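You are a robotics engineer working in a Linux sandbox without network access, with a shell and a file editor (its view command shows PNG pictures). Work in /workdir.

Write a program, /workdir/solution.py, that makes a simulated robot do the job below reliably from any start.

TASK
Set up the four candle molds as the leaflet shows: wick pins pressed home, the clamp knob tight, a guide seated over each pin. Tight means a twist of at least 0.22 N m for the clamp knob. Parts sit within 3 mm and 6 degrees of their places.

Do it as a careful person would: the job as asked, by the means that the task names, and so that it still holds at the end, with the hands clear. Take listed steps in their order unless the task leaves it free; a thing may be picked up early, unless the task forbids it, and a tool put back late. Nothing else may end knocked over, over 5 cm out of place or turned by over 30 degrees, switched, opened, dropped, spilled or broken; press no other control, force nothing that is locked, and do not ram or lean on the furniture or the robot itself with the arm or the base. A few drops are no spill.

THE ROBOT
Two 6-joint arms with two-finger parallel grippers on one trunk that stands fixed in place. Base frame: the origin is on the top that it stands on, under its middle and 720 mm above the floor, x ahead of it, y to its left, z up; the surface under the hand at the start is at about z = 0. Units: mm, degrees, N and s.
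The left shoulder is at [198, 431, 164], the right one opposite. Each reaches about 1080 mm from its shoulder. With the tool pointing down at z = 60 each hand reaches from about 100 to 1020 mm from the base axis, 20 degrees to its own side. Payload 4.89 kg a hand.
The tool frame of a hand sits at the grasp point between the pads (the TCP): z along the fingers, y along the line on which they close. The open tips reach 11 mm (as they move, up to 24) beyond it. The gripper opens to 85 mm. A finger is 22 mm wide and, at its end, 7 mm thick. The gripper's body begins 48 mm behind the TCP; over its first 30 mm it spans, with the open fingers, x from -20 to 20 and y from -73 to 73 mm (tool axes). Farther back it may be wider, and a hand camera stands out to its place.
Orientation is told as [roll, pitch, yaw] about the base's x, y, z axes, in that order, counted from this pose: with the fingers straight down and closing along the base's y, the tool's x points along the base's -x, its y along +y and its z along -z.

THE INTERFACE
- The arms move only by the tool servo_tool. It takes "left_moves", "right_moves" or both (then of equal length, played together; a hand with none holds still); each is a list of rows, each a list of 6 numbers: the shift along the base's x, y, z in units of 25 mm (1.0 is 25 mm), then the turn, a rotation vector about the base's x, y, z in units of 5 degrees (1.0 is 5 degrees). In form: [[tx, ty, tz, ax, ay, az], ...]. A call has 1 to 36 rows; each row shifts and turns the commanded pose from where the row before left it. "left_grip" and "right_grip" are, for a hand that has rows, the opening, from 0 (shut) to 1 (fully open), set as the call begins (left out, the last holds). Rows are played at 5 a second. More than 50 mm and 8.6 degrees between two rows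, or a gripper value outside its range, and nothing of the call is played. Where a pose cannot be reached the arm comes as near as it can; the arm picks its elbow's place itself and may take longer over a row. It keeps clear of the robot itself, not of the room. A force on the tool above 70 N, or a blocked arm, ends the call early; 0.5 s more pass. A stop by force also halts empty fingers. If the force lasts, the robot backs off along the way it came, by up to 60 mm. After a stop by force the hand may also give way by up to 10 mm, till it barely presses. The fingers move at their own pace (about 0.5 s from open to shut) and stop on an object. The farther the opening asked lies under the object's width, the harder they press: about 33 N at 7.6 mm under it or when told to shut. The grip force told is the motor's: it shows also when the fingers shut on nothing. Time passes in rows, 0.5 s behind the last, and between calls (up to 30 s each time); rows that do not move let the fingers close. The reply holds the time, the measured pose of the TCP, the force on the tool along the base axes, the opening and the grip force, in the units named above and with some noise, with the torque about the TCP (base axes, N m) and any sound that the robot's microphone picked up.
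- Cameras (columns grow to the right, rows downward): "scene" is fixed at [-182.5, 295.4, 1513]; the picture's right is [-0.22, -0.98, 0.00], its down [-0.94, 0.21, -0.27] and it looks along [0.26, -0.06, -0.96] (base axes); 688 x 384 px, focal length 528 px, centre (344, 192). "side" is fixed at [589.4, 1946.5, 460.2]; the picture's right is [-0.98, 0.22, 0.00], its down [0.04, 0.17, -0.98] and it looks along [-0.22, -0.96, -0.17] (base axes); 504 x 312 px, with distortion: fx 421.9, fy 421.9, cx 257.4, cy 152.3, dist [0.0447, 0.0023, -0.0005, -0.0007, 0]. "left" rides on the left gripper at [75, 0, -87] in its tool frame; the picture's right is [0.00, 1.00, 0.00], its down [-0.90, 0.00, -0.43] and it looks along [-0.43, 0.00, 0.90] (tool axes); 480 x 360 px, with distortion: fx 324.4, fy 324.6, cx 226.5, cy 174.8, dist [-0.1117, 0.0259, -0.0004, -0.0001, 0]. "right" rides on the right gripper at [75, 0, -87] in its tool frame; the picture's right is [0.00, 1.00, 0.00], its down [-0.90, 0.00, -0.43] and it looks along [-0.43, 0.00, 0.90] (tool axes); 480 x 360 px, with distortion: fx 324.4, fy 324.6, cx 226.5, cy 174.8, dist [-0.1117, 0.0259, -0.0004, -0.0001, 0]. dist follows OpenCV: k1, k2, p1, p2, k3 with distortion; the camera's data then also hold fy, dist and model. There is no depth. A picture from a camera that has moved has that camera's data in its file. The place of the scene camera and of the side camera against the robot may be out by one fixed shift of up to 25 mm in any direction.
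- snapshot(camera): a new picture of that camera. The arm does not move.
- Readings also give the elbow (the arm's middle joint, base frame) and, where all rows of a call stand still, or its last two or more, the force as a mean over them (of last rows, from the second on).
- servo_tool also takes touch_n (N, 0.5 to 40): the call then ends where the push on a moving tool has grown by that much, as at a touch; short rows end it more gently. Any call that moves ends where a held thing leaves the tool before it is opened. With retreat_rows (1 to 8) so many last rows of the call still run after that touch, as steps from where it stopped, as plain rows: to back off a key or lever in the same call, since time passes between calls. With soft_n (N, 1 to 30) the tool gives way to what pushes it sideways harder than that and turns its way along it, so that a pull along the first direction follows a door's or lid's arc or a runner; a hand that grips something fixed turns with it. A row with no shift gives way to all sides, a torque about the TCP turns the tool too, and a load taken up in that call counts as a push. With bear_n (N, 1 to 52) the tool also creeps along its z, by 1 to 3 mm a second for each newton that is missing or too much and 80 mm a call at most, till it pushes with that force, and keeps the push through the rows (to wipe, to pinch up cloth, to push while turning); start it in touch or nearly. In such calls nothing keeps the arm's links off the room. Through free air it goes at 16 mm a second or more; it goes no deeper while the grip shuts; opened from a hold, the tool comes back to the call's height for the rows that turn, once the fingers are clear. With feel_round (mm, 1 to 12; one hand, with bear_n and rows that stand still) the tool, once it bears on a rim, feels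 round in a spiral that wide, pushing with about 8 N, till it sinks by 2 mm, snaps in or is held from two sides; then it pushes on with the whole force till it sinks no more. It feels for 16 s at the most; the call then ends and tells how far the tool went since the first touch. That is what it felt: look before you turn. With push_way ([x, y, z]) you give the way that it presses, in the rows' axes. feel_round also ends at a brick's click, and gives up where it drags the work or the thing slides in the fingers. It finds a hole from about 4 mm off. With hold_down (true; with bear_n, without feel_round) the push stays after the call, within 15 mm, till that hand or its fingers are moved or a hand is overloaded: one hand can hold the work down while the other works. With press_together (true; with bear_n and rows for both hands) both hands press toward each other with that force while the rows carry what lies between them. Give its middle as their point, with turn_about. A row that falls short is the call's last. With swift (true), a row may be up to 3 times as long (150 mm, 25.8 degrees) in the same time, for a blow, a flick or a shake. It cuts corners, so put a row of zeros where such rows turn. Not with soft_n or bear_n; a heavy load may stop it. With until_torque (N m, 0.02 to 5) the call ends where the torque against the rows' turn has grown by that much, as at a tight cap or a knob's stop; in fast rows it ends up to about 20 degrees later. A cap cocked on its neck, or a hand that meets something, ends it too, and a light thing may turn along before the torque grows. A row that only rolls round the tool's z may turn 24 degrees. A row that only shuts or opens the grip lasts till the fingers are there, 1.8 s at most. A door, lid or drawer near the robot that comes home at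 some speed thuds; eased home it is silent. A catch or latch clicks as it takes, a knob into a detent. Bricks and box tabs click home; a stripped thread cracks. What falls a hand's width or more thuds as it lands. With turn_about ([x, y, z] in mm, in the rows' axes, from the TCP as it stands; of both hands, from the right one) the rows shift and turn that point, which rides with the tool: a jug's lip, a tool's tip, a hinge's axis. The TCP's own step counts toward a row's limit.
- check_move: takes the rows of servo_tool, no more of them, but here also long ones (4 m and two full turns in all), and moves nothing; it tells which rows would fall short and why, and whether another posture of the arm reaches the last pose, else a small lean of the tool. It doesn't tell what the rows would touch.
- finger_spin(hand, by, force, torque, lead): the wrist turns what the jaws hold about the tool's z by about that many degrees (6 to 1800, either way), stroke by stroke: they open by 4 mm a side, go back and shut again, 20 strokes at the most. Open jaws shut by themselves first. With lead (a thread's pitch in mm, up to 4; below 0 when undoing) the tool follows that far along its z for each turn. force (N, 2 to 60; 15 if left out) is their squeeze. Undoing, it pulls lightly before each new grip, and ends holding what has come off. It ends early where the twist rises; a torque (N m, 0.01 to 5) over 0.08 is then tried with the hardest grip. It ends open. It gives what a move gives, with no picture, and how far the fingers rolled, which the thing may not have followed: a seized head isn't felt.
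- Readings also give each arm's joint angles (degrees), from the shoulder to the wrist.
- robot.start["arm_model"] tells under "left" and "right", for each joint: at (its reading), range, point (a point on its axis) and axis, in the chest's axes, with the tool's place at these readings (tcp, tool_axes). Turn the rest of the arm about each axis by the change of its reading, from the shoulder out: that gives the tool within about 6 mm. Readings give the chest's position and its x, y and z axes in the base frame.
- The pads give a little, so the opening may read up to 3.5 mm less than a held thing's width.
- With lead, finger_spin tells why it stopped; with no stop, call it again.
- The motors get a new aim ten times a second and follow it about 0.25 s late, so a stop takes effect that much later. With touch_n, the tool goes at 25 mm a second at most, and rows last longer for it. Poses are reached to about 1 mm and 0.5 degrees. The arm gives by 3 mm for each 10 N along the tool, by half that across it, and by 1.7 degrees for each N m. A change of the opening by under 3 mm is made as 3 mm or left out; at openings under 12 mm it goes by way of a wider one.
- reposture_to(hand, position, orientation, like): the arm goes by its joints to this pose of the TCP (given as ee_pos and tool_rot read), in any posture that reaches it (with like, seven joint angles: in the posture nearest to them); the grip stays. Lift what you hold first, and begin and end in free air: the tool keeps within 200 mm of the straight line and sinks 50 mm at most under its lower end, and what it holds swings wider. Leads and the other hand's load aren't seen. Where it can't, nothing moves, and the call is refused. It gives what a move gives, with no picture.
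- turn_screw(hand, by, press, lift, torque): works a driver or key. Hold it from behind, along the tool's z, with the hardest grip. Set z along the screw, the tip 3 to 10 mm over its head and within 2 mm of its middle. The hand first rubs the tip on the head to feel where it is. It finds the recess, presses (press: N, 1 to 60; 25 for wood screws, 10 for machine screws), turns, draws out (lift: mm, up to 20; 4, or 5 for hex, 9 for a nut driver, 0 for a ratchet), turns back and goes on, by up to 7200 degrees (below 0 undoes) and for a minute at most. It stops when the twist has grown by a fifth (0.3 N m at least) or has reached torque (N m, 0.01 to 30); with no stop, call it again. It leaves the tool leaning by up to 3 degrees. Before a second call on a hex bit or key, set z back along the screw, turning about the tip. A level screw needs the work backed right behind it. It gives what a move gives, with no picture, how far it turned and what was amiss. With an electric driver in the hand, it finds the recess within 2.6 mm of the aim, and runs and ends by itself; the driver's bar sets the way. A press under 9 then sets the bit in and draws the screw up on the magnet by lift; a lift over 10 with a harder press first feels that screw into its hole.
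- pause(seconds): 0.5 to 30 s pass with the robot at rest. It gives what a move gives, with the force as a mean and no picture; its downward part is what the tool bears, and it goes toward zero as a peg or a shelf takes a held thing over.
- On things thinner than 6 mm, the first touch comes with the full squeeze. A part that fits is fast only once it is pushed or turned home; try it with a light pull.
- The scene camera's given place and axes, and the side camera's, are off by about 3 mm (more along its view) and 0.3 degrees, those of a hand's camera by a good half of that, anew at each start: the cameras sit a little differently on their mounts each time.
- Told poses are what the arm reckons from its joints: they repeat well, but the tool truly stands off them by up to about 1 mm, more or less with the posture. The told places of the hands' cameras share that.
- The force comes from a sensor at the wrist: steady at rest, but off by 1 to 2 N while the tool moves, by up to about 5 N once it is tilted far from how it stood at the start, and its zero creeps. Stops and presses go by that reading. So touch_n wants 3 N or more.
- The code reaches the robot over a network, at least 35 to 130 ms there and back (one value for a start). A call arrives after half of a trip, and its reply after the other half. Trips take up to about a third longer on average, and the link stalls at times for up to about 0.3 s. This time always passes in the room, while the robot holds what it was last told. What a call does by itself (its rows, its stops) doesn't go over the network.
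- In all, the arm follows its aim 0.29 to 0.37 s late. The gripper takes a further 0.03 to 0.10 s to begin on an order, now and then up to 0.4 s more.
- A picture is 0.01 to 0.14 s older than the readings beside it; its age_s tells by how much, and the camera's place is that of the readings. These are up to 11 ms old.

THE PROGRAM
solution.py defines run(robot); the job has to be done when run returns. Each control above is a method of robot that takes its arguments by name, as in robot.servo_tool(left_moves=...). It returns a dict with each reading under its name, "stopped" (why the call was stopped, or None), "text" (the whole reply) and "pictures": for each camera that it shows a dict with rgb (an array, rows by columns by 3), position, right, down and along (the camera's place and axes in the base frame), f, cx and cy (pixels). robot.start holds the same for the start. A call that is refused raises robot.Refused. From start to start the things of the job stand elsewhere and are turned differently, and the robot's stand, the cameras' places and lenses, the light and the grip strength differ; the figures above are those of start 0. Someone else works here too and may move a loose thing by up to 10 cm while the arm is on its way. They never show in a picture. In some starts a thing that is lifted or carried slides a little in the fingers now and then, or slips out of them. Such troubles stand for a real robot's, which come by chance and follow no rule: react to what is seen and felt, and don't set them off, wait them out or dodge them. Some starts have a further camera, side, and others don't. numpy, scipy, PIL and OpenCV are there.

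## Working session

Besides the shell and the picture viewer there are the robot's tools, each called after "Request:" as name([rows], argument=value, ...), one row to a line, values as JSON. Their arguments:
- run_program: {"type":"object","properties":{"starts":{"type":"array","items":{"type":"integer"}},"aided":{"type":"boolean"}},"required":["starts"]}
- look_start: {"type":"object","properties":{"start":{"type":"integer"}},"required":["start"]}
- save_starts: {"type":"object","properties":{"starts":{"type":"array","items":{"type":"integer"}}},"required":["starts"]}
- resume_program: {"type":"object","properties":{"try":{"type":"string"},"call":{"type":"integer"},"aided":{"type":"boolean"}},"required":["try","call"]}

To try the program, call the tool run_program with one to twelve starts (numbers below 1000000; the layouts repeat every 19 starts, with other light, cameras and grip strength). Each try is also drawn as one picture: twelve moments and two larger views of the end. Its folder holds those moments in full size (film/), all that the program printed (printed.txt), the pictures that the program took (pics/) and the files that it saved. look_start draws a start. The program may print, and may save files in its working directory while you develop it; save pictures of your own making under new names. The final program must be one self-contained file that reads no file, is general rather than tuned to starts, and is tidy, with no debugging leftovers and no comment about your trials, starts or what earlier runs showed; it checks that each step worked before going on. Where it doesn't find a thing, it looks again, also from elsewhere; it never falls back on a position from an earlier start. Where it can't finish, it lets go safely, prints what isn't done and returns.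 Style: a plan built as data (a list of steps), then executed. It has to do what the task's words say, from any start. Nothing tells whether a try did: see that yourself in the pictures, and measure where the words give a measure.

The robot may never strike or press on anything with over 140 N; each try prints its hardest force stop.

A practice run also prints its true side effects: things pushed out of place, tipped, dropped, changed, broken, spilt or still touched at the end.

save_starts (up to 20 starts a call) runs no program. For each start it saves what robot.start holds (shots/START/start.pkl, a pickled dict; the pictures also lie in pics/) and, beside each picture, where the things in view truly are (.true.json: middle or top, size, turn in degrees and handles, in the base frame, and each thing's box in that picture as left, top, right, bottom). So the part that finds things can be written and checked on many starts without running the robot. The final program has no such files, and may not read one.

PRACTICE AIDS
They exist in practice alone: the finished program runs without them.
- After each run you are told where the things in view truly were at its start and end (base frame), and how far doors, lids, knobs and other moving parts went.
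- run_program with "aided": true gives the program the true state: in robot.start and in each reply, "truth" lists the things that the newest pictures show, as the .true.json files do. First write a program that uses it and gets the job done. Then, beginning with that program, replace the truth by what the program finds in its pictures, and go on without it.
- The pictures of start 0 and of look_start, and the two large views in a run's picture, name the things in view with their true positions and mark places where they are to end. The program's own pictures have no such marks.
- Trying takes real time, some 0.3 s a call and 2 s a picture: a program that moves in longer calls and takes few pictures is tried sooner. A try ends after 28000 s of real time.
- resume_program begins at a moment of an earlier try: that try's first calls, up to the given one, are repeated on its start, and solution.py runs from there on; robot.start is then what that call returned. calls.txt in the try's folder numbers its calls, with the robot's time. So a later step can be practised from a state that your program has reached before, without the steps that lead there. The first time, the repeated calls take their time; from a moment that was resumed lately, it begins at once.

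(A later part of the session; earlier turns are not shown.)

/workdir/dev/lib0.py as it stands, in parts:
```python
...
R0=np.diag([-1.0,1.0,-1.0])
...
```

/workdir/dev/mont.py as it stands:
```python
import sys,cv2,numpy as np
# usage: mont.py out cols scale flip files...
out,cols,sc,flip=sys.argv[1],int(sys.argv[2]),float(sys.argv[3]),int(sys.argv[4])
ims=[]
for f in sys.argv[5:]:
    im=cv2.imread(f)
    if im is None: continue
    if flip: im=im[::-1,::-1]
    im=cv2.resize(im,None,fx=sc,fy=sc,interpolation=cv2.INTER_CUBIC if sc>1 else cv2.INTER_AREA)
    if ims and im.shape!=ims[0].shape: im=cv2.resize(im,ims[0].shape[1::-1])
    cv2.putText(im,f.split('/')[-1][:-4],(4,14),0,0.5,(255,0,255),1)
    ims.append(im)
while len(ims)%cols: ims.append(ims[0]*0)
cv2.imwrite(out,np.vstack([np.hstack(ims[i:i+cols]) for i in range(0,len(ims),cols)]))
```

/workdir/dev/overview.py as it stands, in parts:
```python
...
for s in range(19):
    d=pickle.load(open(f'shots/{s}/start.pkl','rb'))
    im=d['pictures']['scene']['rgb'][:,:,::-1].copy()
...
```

View /workdir/dev/a.png

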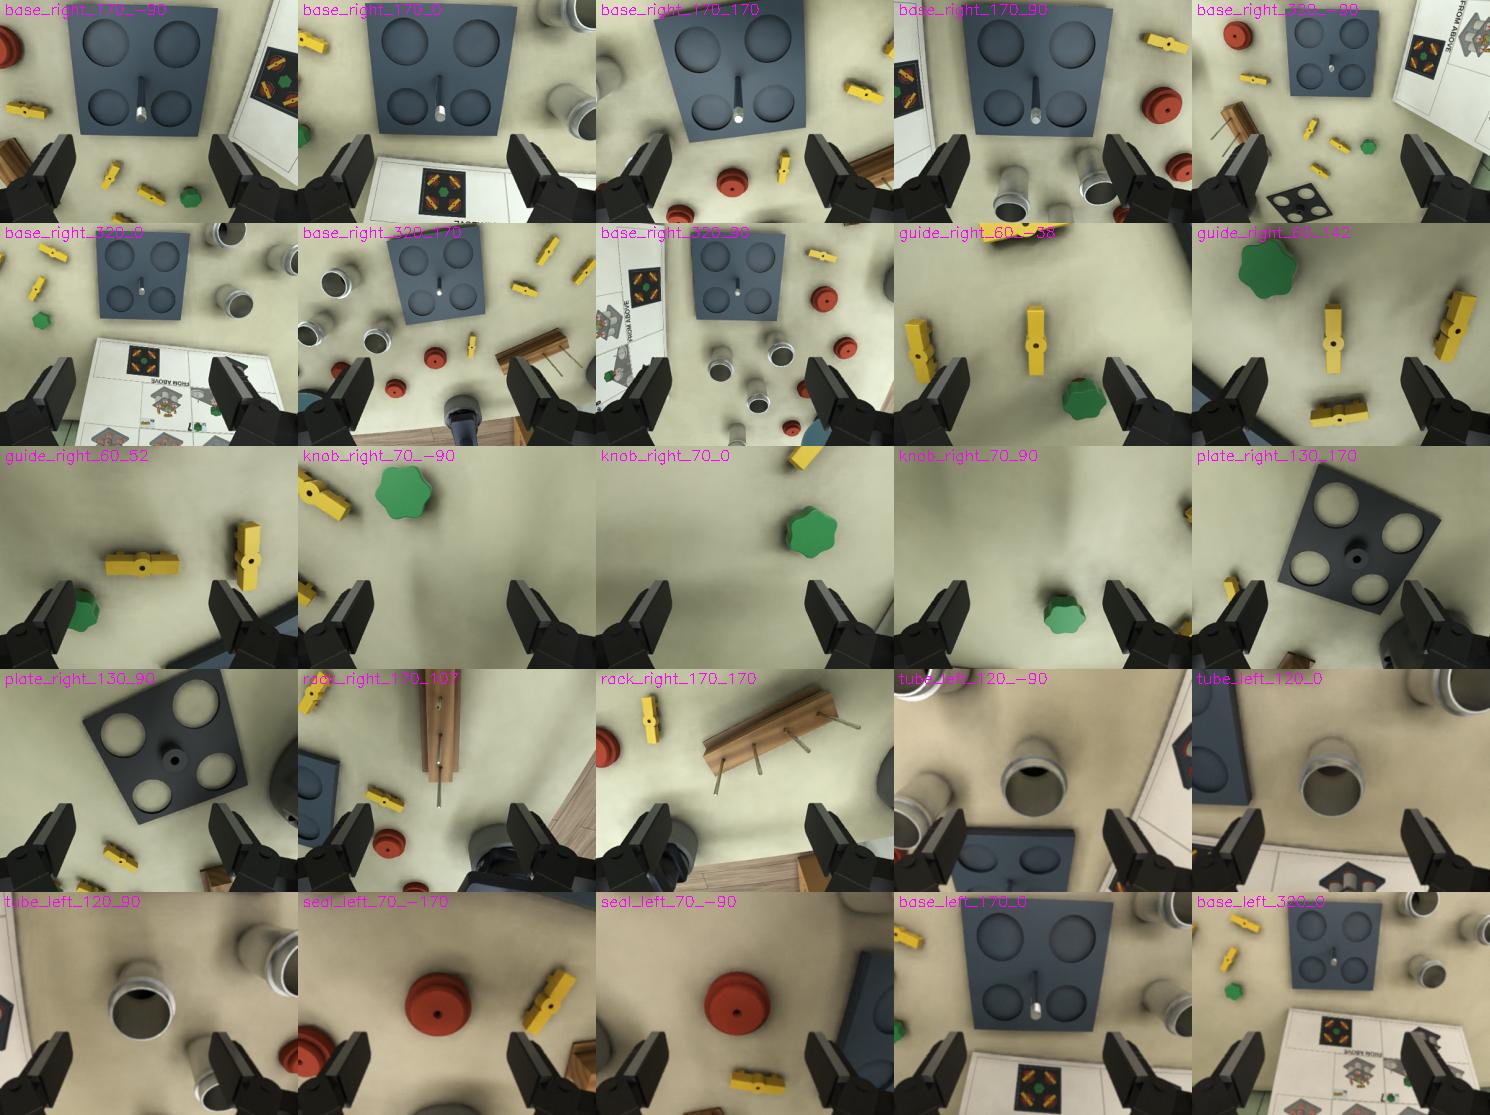

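```bash
cd /workdir; mkdir -p src; cat > dev/fit0.py <<'E'
import numpy as np, cv2, pickle, glob
from scipy.spatial.transform import Rotation as Rot
np.set_printoptions(linewidth=200,suppress=True,precision=3)
def turn(v): return cv2.Rodrigues(np.radians(np.asarray(v,float)))[0]
def yawm(a): return turn([0,0,a])
class View:
    def __init__(s,pic):
        s.rgb=pic['rgb'].astype(np.float32); s.pic=pic
        R=np.array([pic['right'],pic['down'],pic['along']],float).T
        u,_,vt=np.linalg.svd(R); s.R0=u@vt; s.C0=np.array(pic['position'],float)
        s.f=np.array([pic['f'],pic.get('fy',pic['f'])]); s.c=np.array([pic['cx'],pic['cy']]); s.k=np.array(pic.get('dist',np.zeros(5)),float)
        px=s.rgb[::4,::4].reshape(-1,3); l=px.sum(1); sat=(px.max(1)-px.min(1))/(px.max(1)+1)
        sel=px[(l>np.percentile(l,45))&(sat<0.45)]
        s.tab=np.median(sel,0); s.n=s.rgb/s.tab
    def cam(s,P,m=np.zeros(6)):
        return (P-(s.C0+s.R0@m[:3]))@(s.R0@turn(m[3:6]))
    def pix(s,c,m=None):
        x=c[...,0]/c[...,2]; y=c[...,1]/c[...,2]; r=x*x+y*y; k=s.k
        g=1+k[0]*r+k[1]*r*r+k[4]*r**3
        uv=np.stack([x*g+2*k[2]*x*y+k[3]*(r+2*x*x),y*g+k[2]*(r+2*y*y)+2*k[3]*x*y],-1)
        return uv*s.f+s.c
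    def ch(s,name):
        w={'lum':(1/3,1/3,1/3),'dark':(-1/3,-1/3,-1/3),'red':(1,-1,0),'yellow':(.5,.5,-1),'green':(-1,1,0),'blue':(-1,0,1),'wood':(1,0,-1)}[name]
        return s.n@np.array(w,np.float32)
def circ(r,z,x=0,y=0,n=48):
    a=np.arange(n)*2*np.pi/n; return np.c_[x+r*np.cos(a),y+r*np.sin(a),np.full(n,z)]
def cyl(r,z0,z1,r1=None,x=0,y=0): return np.r_[circ(r,z0,x,y),circ(r if r1 is None else r1,z1,x,y)]
def box(x0,x1,y0,y1,z0,z1): return np.array([[x,y,z] for z in(z0,z1) for x,y in((x0,y0),(x1,y0),(x1,y1),(x0,y1))],float)
def inside(h,p,m):
    e=np.roll(h,-1,0)-h; n=np.c_[e[:,1],-e[:,0]]; n/=np.linalg.norm(n,axis=1)[:,None]+1e-9
    if ((h.mean(0)-h)*n).sum()>0: n=-n
    return ((p@n.T-(h*n).sum(1)).max(1)<m)
def samples(parts,view,tocam):
    # parts: list of (kind, verts, channel); kind solid|rim|hide ; channel '+x' brighter inside
    off=np.cumsum([0]+[len(p[1]) for p in parts]); V=np.vstack([p[1] for p in parts]); C=tocam(V); U=C[:,:2]/C[:,2:]*324
    hull={}
    for k,p in enumerate(parts):
        u=U[off[k]:off[k+1]]
        hull[k]=off[k]+(cv2.convexHull(u.astype(np.float32),returnPoints=False)[:,0] if p[0]!='rim' else np.arange(len(u)))
    out=[]
    for k,p in enumerate(parts):
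        if p[0]=='hide': continue
        h=hull[k]; a,b=h,np.roll(h,-1); L=np.linalg.norm(U[b]-U[a],axis=1); cum=np.r_[0,np.cumsum(L)]
        s=np.arange(1.5,cum[-1],3.0); e=np.searchsorted(cum,s)-1; t=(s-cum[e])/L[e]; i,j=a[e],b[e]
        c=C[i]*(1-t[:,None])+C[j]*t[:,None]; u=c[:,:2]/c[:,2:]*324; ok=np.ones(len(u),bool)
        z=V[i,2]*(1-t)+V[j,2]*t
        for m,q in enumerate(parts):
            if m==k or q[0]=='rim': continue
            ins=inside(U[hull[m]],u,1.0 if q[0]=='solid' else 3)
            ok&=~(ins&((p[0]=='solid')|(q[1][:,2].min()>=z-0.01)&(q[1][:,2].max()>z+0.5)))
        area=(U[a,0]*U[b,1]-U[b,0]*U[a,1]).sum()
        if area<0: i,j,t=j,i,1-t
        out.append((i[ok],j[ok],t[ok],p[2]))
    return out
def measure(view,C,smp,reach):
    res=[]
    for i,j,t,ch in smp:
        if not len(i): continue
        c=C[i]*(1-t[:,None])+C[j]*t[:,None]; p=view.pix(c); d=view.pix(c+(C[j]-C[i])*1e-3)-p; d/=np.linalg.norm(d,axis=1)[:,None]
        n=np.c_[d[:,1],-d[:,0]]; k=np.arange(-reach-1.5,reach+1.51,0.5); im=view.ch(ch.lstrip('?'))
        prof=0
        for o in(-1,0,1):
            q=(p+o*d)[:,None]+k[None,:,None]*n[:,None]
            prof=prof+cv2.remap(im,q[...,0].astype(np.float32),q[...,1].astype(np.float32),cv2.INTER_CUBIC,borderMode=cv2.BORDER_REPLICATE)/3
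        g=prof[:,:-2]-prof[:,2:]; g=(g[:,:-2]+2*g[:,1:-1]+g[:,2:])/4; kk=k[2:-2]
        if ch[0]=='?': g=abs(g)
        m=np.argmax((g*np.exp(-0.5*(kk/reach)**2))[:,1:-1],1)+1; r=np.arange(len(m)); y0,y1,y2=g[r,m-1],g[r,m],g[r,m+1]
        den=y0-2*y1+y2; dd=np.clip(0.5*(y0-y2)/np.where(den<-1e-6,den,-1e-6),-1,1)
        e=p+n*(kk[m]+dd*0.5)[:,None]
        ok=(y1>0.015)&(p[:,0]>3)&(p[:,0]<476)&(p[:,1]>3)&(p[:,1]<356)&~((p[:,1]>215)&((p[:,0]<125)|(p[:,0]>332)))
        res.append((i[ok],j[ok],t[ok],e[ok],n[ok],np.minimum(y1[ok]/0.06,1)))
    return [np.concatenate(a) for a in zip(*res)]
def fit(views,model,x,sig,reaches=(8,5,3,2,2),draw=None):
    # model(x,k)->(parts,tocam)
    x=np.array(x,float); x0=x.copy(); sig=np.array(sig,float); free=np.nonzero(sig>0)[0]
    def cams(x,k):
        parts,tc=model(x,k); return tc(np.vstack([p[1] for p in parts]))
    for reach in reaches:
        M=[measure(v,cams(x,k),samples(model(x,k)[0],v,model(x,k)[1]),reach) for k,v in enumerate(views)]
        def res(x):
            r=[]
            for k,(i,j,t,e,n,w) in enumerate(M):
                C=cams(x,k); r.append(((views[k].pix(C[i]*(1-t[:,None])+C[j]*t[:,None])-e)*n).sum(1))
            return np.concatenate(r)
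        W=np.concatenate([m[5] for m in M]); r=res(x)
        J=np.stack([(res(x+np.eye(len(x))[f]*1e-2)-r)/1e-2 for f in free],1); d=np.zeros(len(free))
        for it in range(6):
            rr=r+J@d; w=W/(1+(rr/(reach*0.25))**2)
            H=J.T@(J*w[:,None])+np.diag(1/sig[free]**2); d=-np.linalg.solve(H,J.T@(w*r)+(x-x0)[free]/sig[free]**2)
        x[free]+=d
    r=res(x); sd=np.zeros(len(x)); sd[free]=np.sqrt(np.diag(np.linalg.inv(H)))
    print('n',len(r),'mad',np.round(np.median(abs(r)),3))
    if draw:
        ims=[]
        for k,v in enumerate(views):
            i,j,t,e,n,w=M[k]; C=cams(x,k); p=v.pix(C[i]*(1-t[:,None])+C[j]*t[:,None]); c=p.mean(0); h=max(30,abs(p-c).max()+10); S=240/h
            A=np.array([[S,0,240-S*c[0]],[0,S,240-S*c[1]]]); im=cv2.warpAffine(v.pic['rgb'][:,:,::-1].copy(),A,(480,480),flags=cv2.INTER_CUBIC)
            im=(255*(im/255.)**0.7).astype(np.uint8)
            for q in p*S+A[:,2]: cv2.circle(im,tuple(int(round(a*16)) for a in q),16,(255,255,0),-1,cv2.LINE_AA,4)
            ims.append(im)
        cv2.imwrite(draw,np.hstack(ims[:3]))
    return x,sd
def load(pat):
    return [View(list(pickle.load(open(f,'rb'))['pictures'].values())[0]) for f in sorted(glob.glob(pat))]
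E
cat > dev/dims1.py <<'E'
import sys; sys.path.insert(0,'dev')
from fit0 import *
def base(d):
    half,top,pitch,pr=d
    return [('solid',box(-half,half,-half,half,0,top),'dark'),('hide',cyl(4,top,124),'')]+[('rim',circ(pr,top,a*pitch,b*pitch),'?lum') for a in(-1,1) for b in(-1,1)]
for h in('right','left'):
    vs=load(f'runs/007_start8/base_{h}*.pkl')
    def model(x,k): return base(x[3:7]),lambda V:vs[k].cam(V@yawm(x[2]).T+[x[0],x[1],0],x[7:13])
    x,sd=fit(vs,model,[362,0,179,85,15,42,27.5,0,0,0,0,0,0],[9,9,9,0,5,5,5,3,3,3,.4,.4,.4],draw=f'dev/{h}.png')
    print(h,x,sd)
    for k in range(len(vs)):
        def m1(y,_): return base(x[3:7]),lambda V:vs[k].cam(V@yawm(y[2]).T+[y[0],y[1],y[3]],x[7:13])
        print(fit([vs[k]],m1,[*x[:3],0],[9,9,9,9],(3,2,2))[0]-[*x[:3],0])
    np.save(f'dev/m8_{h}.npy',x[7:13])
E
python3 dev/dims1.py | paste - - | cut -c1-250
```

```text
n 3894 mad 0.102	right [362.     -0.226 178.781  85.     14.615  41.952  27.64   -1.23    1.137   0.214   0.083   0.018   0.067] [0.023 0.022 0.383 0.    2.496 0.024 0.022 0.497 1.088 2.252 0.02  0.164 0.346]
n 593 mad 0.077	[ 0.018  0.002 -0.008  0.057]
n 595 mad 0.08	[ 0.041  0.003  0.018 -0.224]
n 556 mad 0.086	[ 0.063 -0.04  -0.002  0.077]
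n 591 mad 0.092	[ 0.034  0.002 -0.007  0.033]
n 390 mad 0.101	[ 0.025  0.027 -0.002  0.334]
n 392 mad 0.079	[-0.191  0.037  0.017 -0.125]
n 387 mad 0.12	[-0.154  0.036 -0.     0.487]
n 392 mad 0.129	[0.127 0.026 0.001 0.369]
n 3823 mad 0.155	left [362.526  -0.294 178.71   85.     14.363  41.98   27.623  -0.383  -2.022   2.424  -0.025   0.041  -0.08 ] [0.024 0.023 0.382 0.    2.441 0.026 0.024 0.522 1.045 2.204 0.021 0.166 0.344]
n 505 mad 0.085	[-0.043  0.076 -0.003  0.16 ]
n 598 mad 0.101	[ 0.142  0.123 -0.017 -0.051]
n 598 mad 0.094	[ 0.075 -0.116  0.001 -0.154]
n 594 mad 0.126	[-0.073  0.008  0.012  0.001]
n 349 mad 0.169	[-0.052  0.013  0.002  0.1  ]
n 392 mad 0.142	[-0.005 -0.179  0.017 -0.04 ]
n 392 mad 0.1	[-0.076 -0.17  -0.015 -0.223]
n 389 mad 0.228	[-0.126 -0.103  0.016  0.705]
```

View /workdir/dev/right.png

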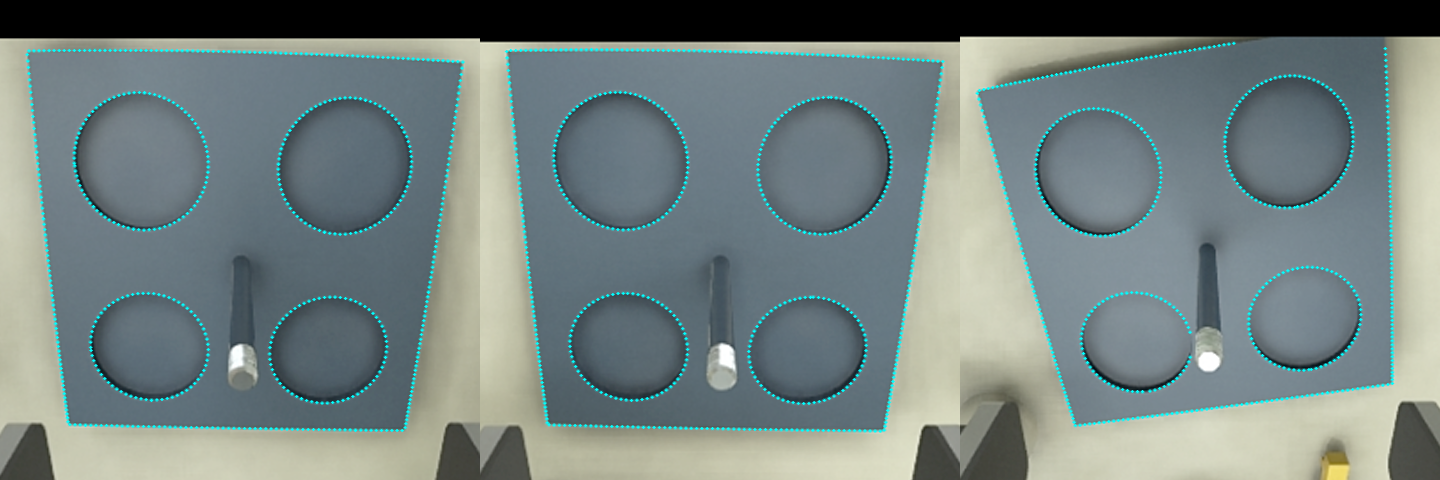

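```bash
cd /workdir; cat > dev/dims2.py <<'E'
import sys; sys.path.insert(0,'dev')
from fit0 import *
def base(d):
    return [('solid',box(-85,85,-85,85,0,d[0]),'dark'),('hide',cyl(4,d[0],124),'')]+[('rim',circ(d[1],d[0],a*42,b*42),'?lum') for a in(-1,1) for b in(-1,1)]
def seal(d):
    r0,h0,r1,r2,h1,rh=d
    return [('solid',cyl(r0,0,h0),'red'),('solid',cyl(r1,h0,h1,r2),'red'),('rim',circ(r2,h1),'?lum'),('rim',circ(rh,h1),'dark')]
def tube(d):
    ri,ro,rc,zc,top=d
    return [('rim',circ(ri,top),'dark'),('rim',circ(ro,top),'?lum'),('solid',cyl(rc,zc-3,zc),'?lum'),('solid',cyl(ro,0,top),'?lum')]
def guide(d):
    L,w,z0,z1,rb,rh,zb=d
    return [('solid',box(-L,L,-w,w,z0,z1),'yellow'),('solid',cyl(rb,zb,z1),'yellow'),('rim',circ(rh,z1),'dark')]
def plate(d):
    half,t,rh,rb,zb,rs=d
    return [('solid',box(-half,half,-half,half,0,t),'dark'),('hide',cyl(rb,t,zb),''),('rim',circ(rb,zb),'?lum'),('rim',circ(rs,zb),'dark')]+[('rim',circ(rh,t,a*42,b*42),'lum') for a in(-1,1) for b in(-1,1)]
def knob(d):
    r,amp,z0,z1=d
    a=np.arange(72)*np.pi/36; rr=r-amp+amp*np.cos(6*a)
    return [('rim',np.c_[rr*np.cos(a),rr*np.sin(a),np.full(72,z1)],'green')]
def go(name,pats,shape,pose,d,sig,m,reaches=(10,6,3,2,2),ms=0):
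    vs=sum([load(p) for p in pats],[])
    n=len(d)
    def model(x,k): return shape(x[3:3+n]),lambda V:vs[k].cam(V@yawm(x[2]).T+[x[0],x[1],0],x[3+n:])
    x,sd=fit(vs,model,[*pose,*d,*m],[9,9,9,*sig,*(np.array([3,3,3,.3,.3,.3])*ms)],reaches,draw=f'dev/f_{name}.png'); print(name,x,'\n   sd',sd); return x
R='runs/004_start1/'
m=go('base',[R+'base?.pkl'],base,[393,-41,-71],[15,27.6],[5,5],np.zeros(6),ms=1)[-6:]
go('guide',[R+'guide?.pkl'],guide,[474,-252,150],[28,6,7,19,8,2.5,7],[0.01,3,3,3,3,3,3],m,ms=0.3)
go('plate',[R+'plate?.pkl'],plate,[263,-395,-65],[75,4,25,12,23,4.5],[.01,3,3,3,3,3],m,ms=0.3)
go('seal',[R+'seal[12].pkl'],seal,[454,385,0],[27,13,22,21,23,3.5],[.01,3,3,3,.01,3],np.zeros(6),ms=1)
go('tube',[R+'tube?.pkl'],tube,[273,505,0],[22,24,27,65,75],[3,3,.01,3,.01],np.zeros(6),ms=1)
R='runs/007_start8/'
ml,mr=np.load('dev/m8_left.npy'),np.load('dev/m8_right.npy')
go('guide8',[R+'guide*.pkl'],guide,[381,-214,142],[28,6,7,19,8,2.5,7],[0.01,3,3,3,3,3,3],mr)
go('plate8',[R+'plate*.pkl'],plate,[265,-448,23],[75,4,25,12,23,4.5],[.01,3,3,3,3,3],mr)
go('seal8',[R+'seal*.pkl'],seal,[180,41,0],[27,13,22,21,23,3.5],[3,3,3,3,3,3],ml)
go('tube8',[R+'tube*.pkl'],tube,[398,179,0],[22,24,27,65,75],[3,3,3,3,3],ml)
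cv2.imwrite('dev/a.png',np.vstack([cv2.imread(f'dev/f_{n}.png') for n in('guide','tube')]+[np.hstack([cv2.imread('dev/f_seal.png'),cv2.imread('dev/f_plate.png')[:,480:]])]))
E
python3 dev/dims2.py | cut -c1-250
```

```text
n 1453 mad 0.108
base [393.159 -40.786 -70.379  17.828  27.633  -0.707   0.089   0.699  -0.22    0.255  -0.124] 
   sd [0.263 2.855 0.09  0.148 0.039 2.836 0.483 0.143 0.073 0.074 0.079]
n 415 mad 0.215
guide [ 474.511 -252.006  150.366   27.999    5.9      7.677   18.789    8.002    2.086    6.807   -0.216   -0.128   -0.297   -0.222    0.26    -0.12 ] 
   sd [0.069 0.09  0.139 0.01  0.043 0.168 0.153 0.083 0.102 0.305 0.225 0.235 0.324 0.086 0.084 0.087]
n 1216 mad 0.175
plate [ 262.872 -395.414  -65.079   75.001    3.553   24.545   13.036   22.283    4.618   -0.403   -0.006    1.494   -0.038    0.259   -0.095] 
   sd [0.059 0.054 0.09  0.01  0.212 0.05  0.098 0.227 0.131 0.242 0.219 0.21  0.053 0.067 0.072]
n 540 mad 0.163
seal [454.758 386.356   1.208  27.001  14.2    22.     19.764  22.999   3.741  -0.134  -1.651  -3.288  -0.191   0.144   0.133] 
   sd [0.236 2.881 1.669 0.01  0.165 3.    0.063 0.01  0.081 2.846 0.33  0.374 0.126 0.225 0.206]
n 851 mad 0.153
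tube [272.761 504.755  -0.375  23.02   23.008  26.999  55.004  75.      0.033  -4.015  -9.819  -0.412   0.062   0.186] 
   sd [2.874 0.176 1.472 0.084 0.084 0.01  0.495 0.01  2.841 0.46  0.51  0.122 0.17  0.167]
n 304 mad 0.406
guide8 [ 380.931 -214.071  142.414   27.998    5.833    4.622   15.587    7.921    2.086    4.039   -1.23     1.137    0.214    0.083    0.018    0.067] 
   sd [0.071 0.063 0.142 0.01  0.057 0.269 0.147 0.11  0.128 0.57  0.    0.    0.    0.    0.    0.   ]
n 1188 mad 0.274
plate8 [ 265.01  -448.706   23.45    75.004    1.268   24.405   12.998   20.153    4.582   -1.23     1.137    0.214    0.083    0.018    0.067] 
   sd [0.042 0.041 0.037 0.01  0.103 0.045 0.096 0.254 0.142 0.    0.    0.    0.    0.    0.   ]
n 359 mad 0.335
seal8 [180.795  41.129  -0.961  26.808  11.007  22.     19.837  21.363   3.443  -0.383  -2.022   2.424  -0.025   0.041  -0.08 ] 
   sd [0.063 0.066 2.253 0.066 0.255 3.    0.074 0.172 0.141 0.    0.    0.    0.    0.    0.   ]
n 846 mad 0.181
tube8 [398.176 178.14   -1.5    21.658  21.651  23.667  61.168  72.131  -0.383  -2.022   2.424  -0.025   0.041  -0.08 ] 
   sd [0.03  0.03  1.442 0.034 0.03  0.084 0.737 0.056 0.    0.    0.    0.    0.    0.   ]
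```

View /workdir/dev/a.png

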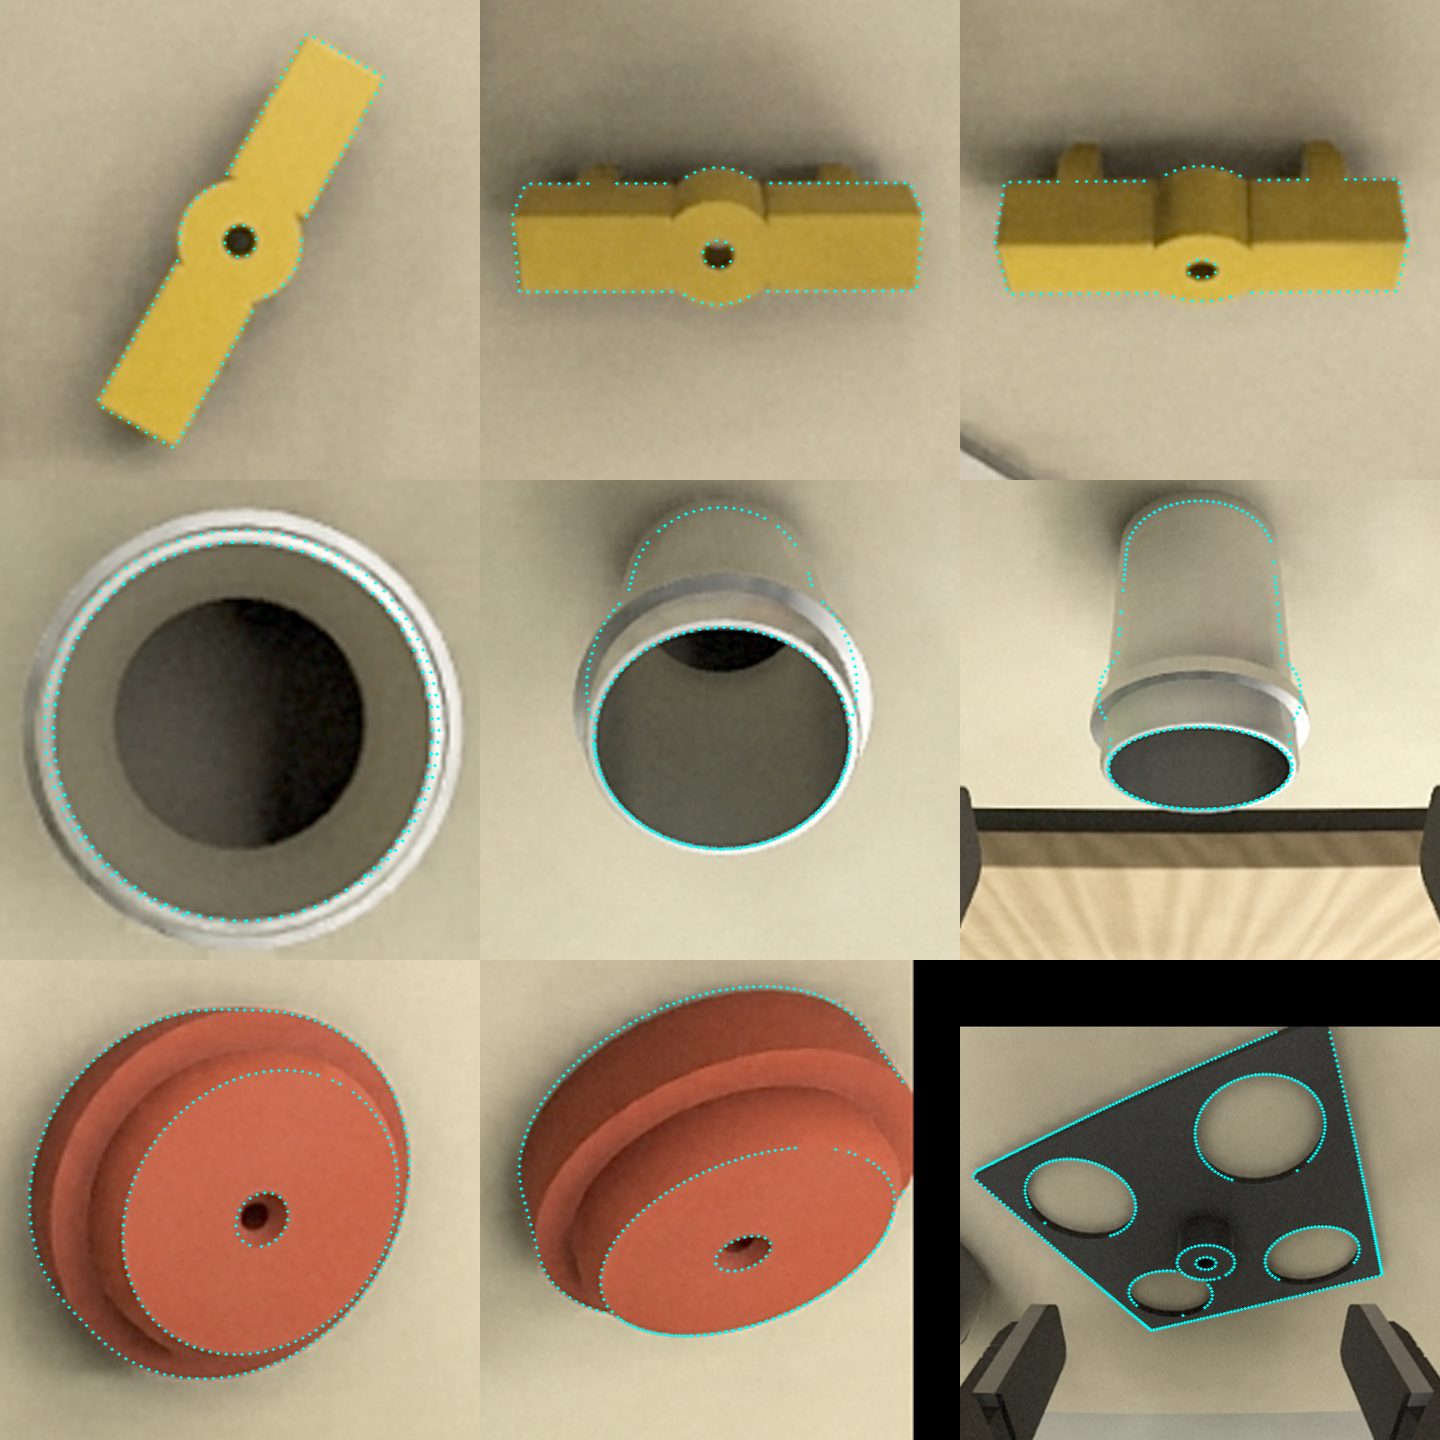

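```bash
cd /workdir
cat > dev/ortho.py <<'E'
import sys; sys.path.insert(0,'dev')
from fit0 import *
def ortho(v,z,x0=-400,x1=1000,y0=-1100,y1=1100,s=3.2):
    X,Y=np.meshgrid(np.arange(x1,x0,-s),np.arange(y1,y0,-s),indexing='ij')
    c=v.cam(np.stack([X,Y,X*0+z],-1)); p=v.pix(c).astype(np.float32)
    im=cv2.remap(v.pic['rgb'][:,:,::-1].copy(),p[...,0],p[...,1],cv2.INTER_LINEAR)
    for x in range(x0,x1,200):
        cv2.line(im,(0,int((x1-x)/s)),(2000,int((x1-x)/s)),(255,0,255),1); cv2.putText(im,str(x),(0,int((x1-x)/s)),0,0.4,(0,0,255),1)
    for y in range(-1000,y1,200):
        cv2.line(im,(int((y1-y)/s),0),(int((y1-y)/s),2000),(255,0,255),1); cv2.putText(im,str(y),(int((y1-y)/s),10),0,0.4,(0,0,255),1)
    return im
def sc(s): return View(pickle.load(open(f'shots/{s}/start.pkl','rb'))['pictures']['scene'])
cv2.imwrite('dev/a.png',np.vstack([np.hstack([ortho(sc(0),0),ortho(sc(0),-720)]),np.hstack([ortho(sc(10),0),ortho(sc(10),-720)]),np.hstack([ortho(sc(5),0),ortho(sc(5),-720)])]))
E
python3 dev/ortho.py; python3 dev/mont.py dev/b.png 3 1 0 runs/005_start8/grip{100,60,40,20,10,0}.png; python3 dev/mont.py dev/c.png 2 1.3 0 shots/{5,8,10,18}/pics/000_side.png
```

```text
(no output)
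```

View /workdir/dev/a.png

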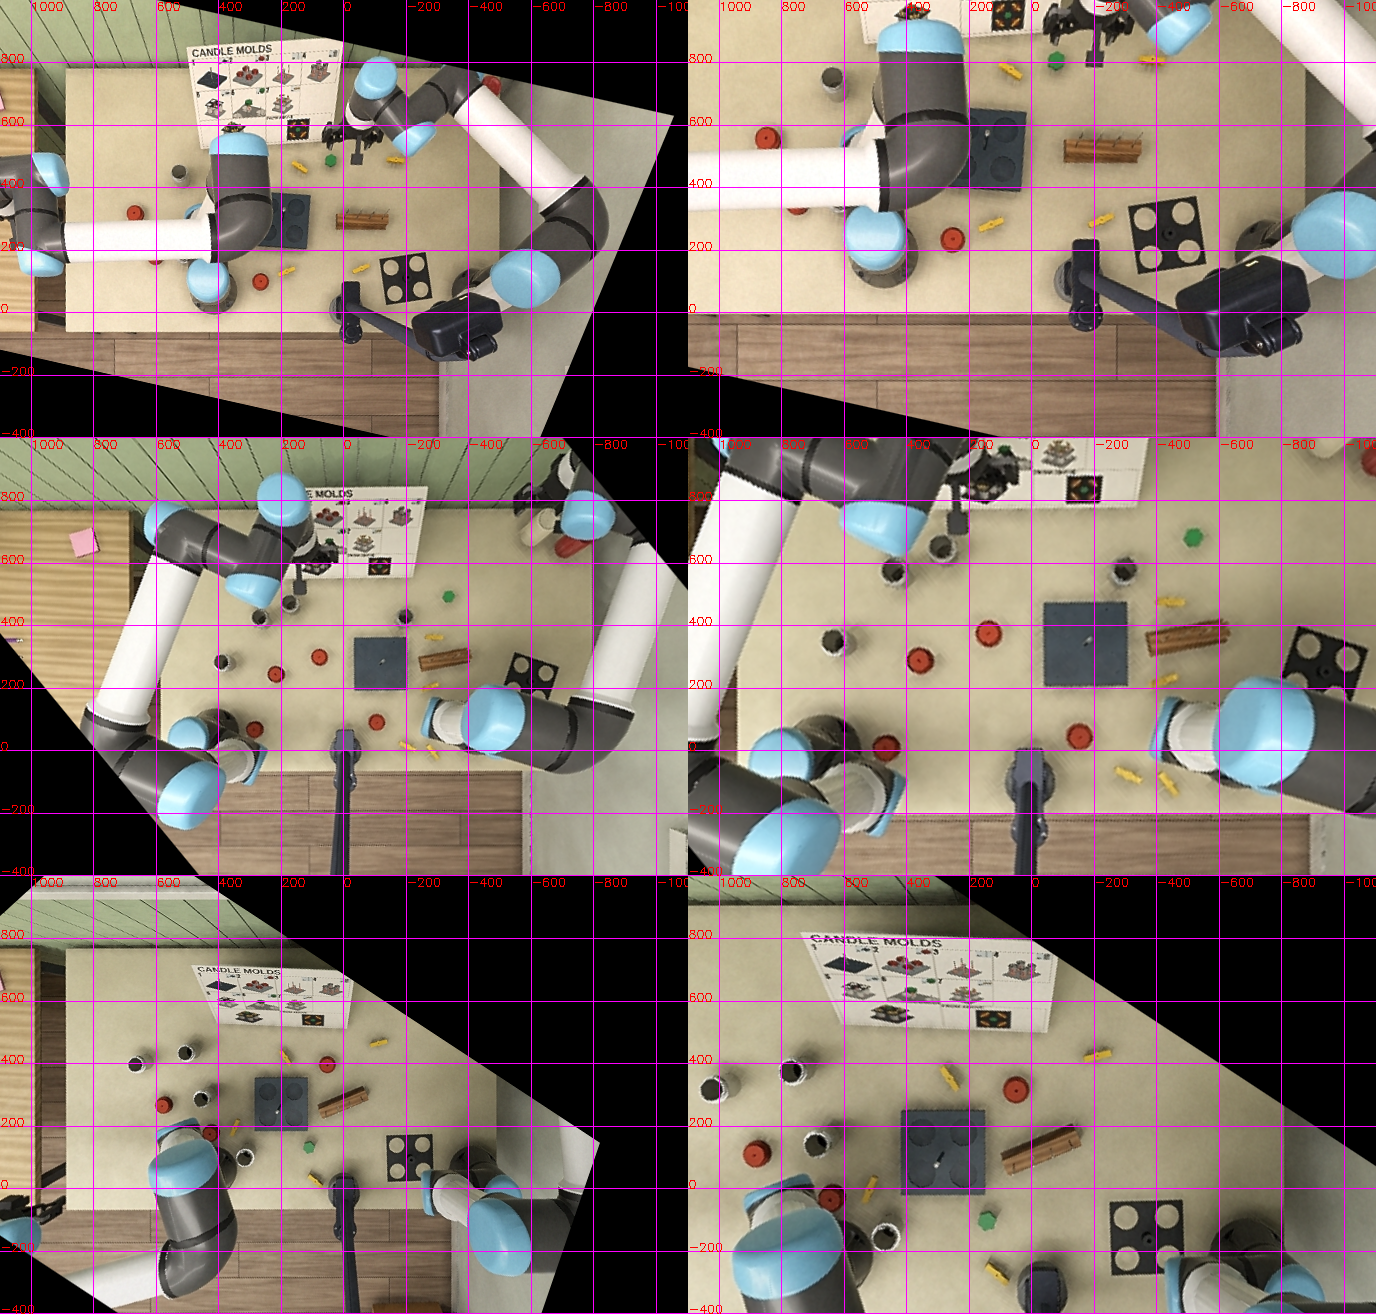

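View /workdir/dev/b.png

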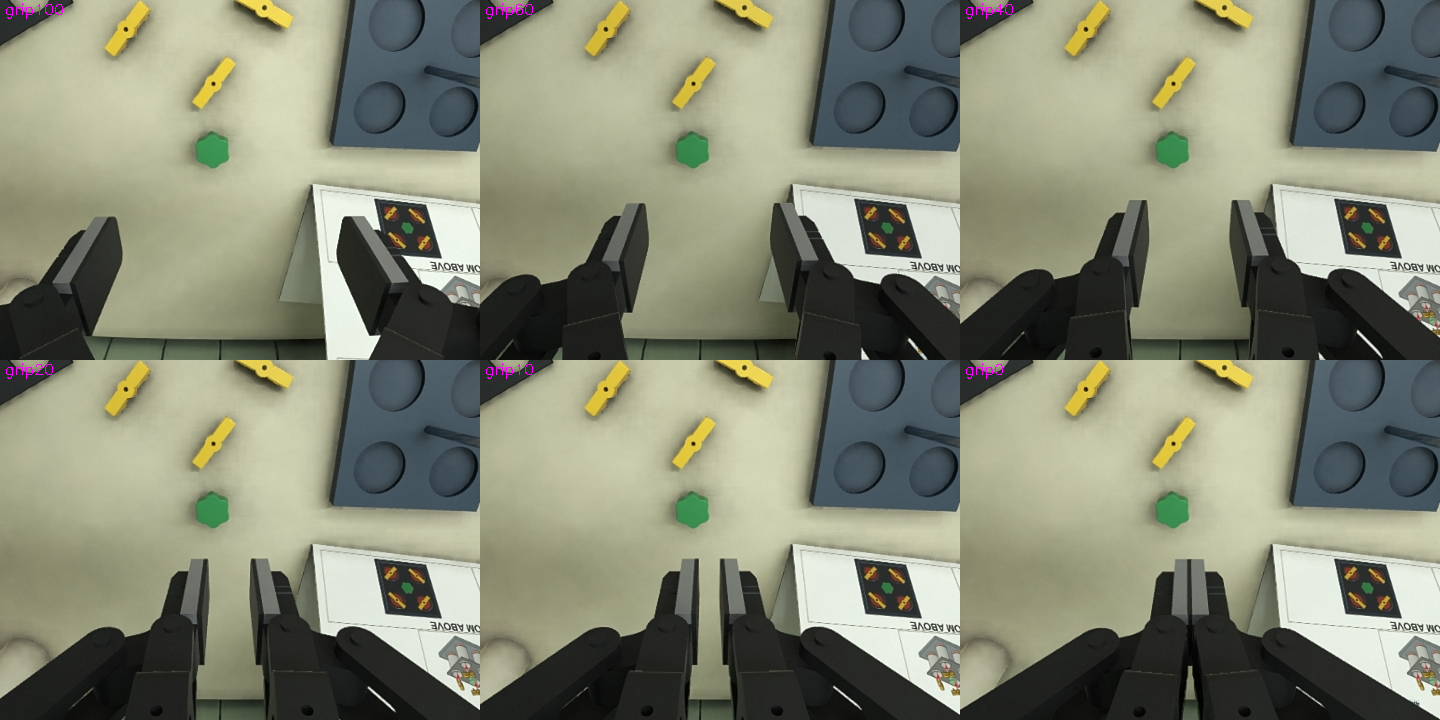

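View /workdir/dev/c.png

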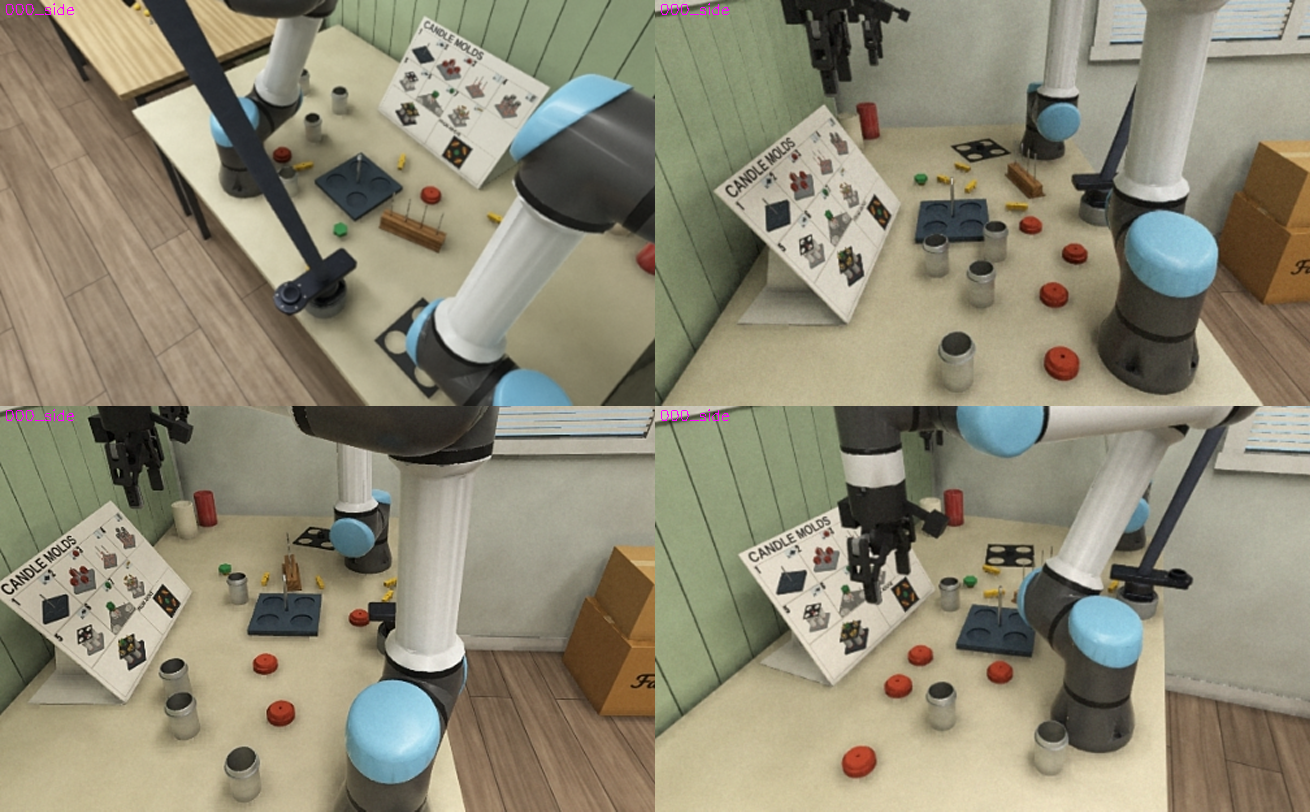

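```bash
cd /workdir
cat > dev/col.py <<'E'
import sys,json; sys.path.insert(0,'dev')
from fit0 import *
from collections import defaultdict
D=defaultdict(list); T=[]
pts={'rubber seal':[(11,0,23),(-11,0,23)],'pin guide':[(16,0,19),(-16,0,19)],'clamp knob':[(0,0,26)],'mold base':[(0,50,18),(50,0,18),(-50,0,18),(0,-50,18)],'clamp plate':[(0,50,5),(50,0,5)],'mold tube':[(0,0,75)],'wick pin':[(20,0,35),(-20,0,35)]}
for s in range(19):
    d=pickle.load(open(f'shots/{s}/start.pkl','rb'))
    for c in('left','right','scene'):
        v=View(d['pictures'][c]); th=json.load(open(f'shots/{s}/pics/000_{c}.true.json'))['things']
        X,Y=np.meshgrid(np.arange(0,540,15.),np.arange(-480,480,15.)); p=v.pix(v.cam(np.c_[X.ravel(),Y.ravel(),X.ravel()*0])); cc=v.cam(np.c_[X.ravel(),Y.ravel(),X.ravel()*0])
        H,W=v.rgb.shape[:2]; ok=(p[:,0]>0)&(p[:,0]<W-1)&(p[:,1]>0)&(p[:,1]<H-1)&(abs(cc[:,0]/cc[:,2])<1.3)&(abs(cc[:,1]/cc[:,2])<1)
        if ok.sum()<30: continue
        px=v.rgb[p[ok,1].astype(int),p[ok,0].astype(int)]; tab=np.median(px,0); T.append([*np.log(tab[[0,2]]/tab[1]),tab[1]])
        if c=='scene': continue
        for t in th:
            if 'box' in t and t['name'] in pts:
                for q in pts[t['name']]:
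                    u=v.pix(v.cam(yawm(t['yaw'])@np.array(q,float)+[*t['centre'][:2],0]))
                    if 2<u[0]<W-2 and 2<u[1]<210:
                        n=v.rgb[int(u[1])-1:int(u[1])+2,int(u[0])-1:int(u[0])+2].mean((0,1))/tab
                        D[t['name']].append([np.log(n[0]/n[1]),np.log(n[2]/n[1]),n.mean(),*n])
print('table log r/g, b/g, g',np.percentile(T,[0,10,50,90,100],axis=0).T)
for k,a in D.items(): print(k,len(a),'\n',np.percentile(a,[2,10,50,90,98],axis=0).T[:3].round(2).tolist(),np.median(a,0)[3:])
for f in sorted(glob.glob('runs/007_start8/*right*.pkl'))[::2]:
    v=load(f)[0]; print(f[16:],v.tab,np.log(v.tab[[0,2]]/v.tab[1]))
E
python3 dev/col.py
```

```text
table log r/g, b/g, g [[ -0.013   0.019   0.052   0.084   0.128]
 [ -0.29   -0.243  -0.207  -0.165  -0.112]
 [ 33.    144.05  164.    183.8   213.   ]]
rubber seal 62 
 [[0.83, 0.84, 0.88, 0.93, 0.94], [-0.32, -0.25, -0.21, -0.18, -0.15], [0.51, 0.52, 0.55, 0.66, 1.75]] [0.951 0.396 0.328]
mold tube 22 
 [[-0.06, -0.03, -0.0, 0.04, 0.08], [-0.18, -0.09, -0.03, 0.04, 0.05], [0.07, 0.1, 0.33, 0.46, 0.53]] [0.336 0.336 0.319]
mold base 22 
 [[-0.23, -0.22, -0.18, -0.16, -0.06], [0.14, 0.26, 0.28, 0.3, 0.31], [0.4, 0.43, 0.51, 0.59, 0.89]] [0.401 0.482 0.641]
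pin guide 69 
 [[0.11, 0.13, 0.14, 0.16, 0.16], [-1.26, -1.16, -1.03, -0.85, -0.73], [0.72, 0.77, 0.85, 0.92, 0.93]] [1.162 1.01  0.36 ]
clamp plate 3 
 [[-0.09, -0.09, -0.07, -0.05, -0.05], [0.14, 0.14, 0.14, 0.15, 0.15], [0.22, 0.22, 0.23, 0.25, 0.25]] [0.216 0.227 0.262]
wick pin 9 
 [[0.08, 0.16, 0.26, 0.29, 0.29], [-0.31, -0.3, -0.22, -0.13, -0.04], [0.55, 0.56, 0.61, 0.7, 0.8]] [0.766 0.599 0.464]
clamp knob 2 
 [[-0.82, -0.8, -0.75, -0.7, -0.69], [-0.35, -0.35, -0.34, -0.33, -0.33], [0.56, 0.56, 0.56, 0.57, 0.57]] [0.365 0.776 0.551]
base_right_170_-90.pkl [173. 174. 146.] [-0.006 -0.175]
base_right_170_170.pkl [192. 193. 164.] [-0.005 -0.163]
base_right_320_-90.pkl [190. 191. 163.] [-0.005 -0.159]
base_right_320_170.pkl [186. 187. 160.] [-0.005 -0.156]
guide_right_60_-38.pkl [186. 187. 158.] [-0.005 -0.169]
guide_right_60_52.pkl [180. 181. 154.] [-0.006 -0.162]
knob_right_70_0.pkl [179. 180. 152.] [-0.006 -0.169]
plate_right_130_170.pkl [160.  161.5 134. ] [-0.009 -0.187]
rack_right_170_107.pkl [182. 182. 156.] [ 0.    -0.154]
```

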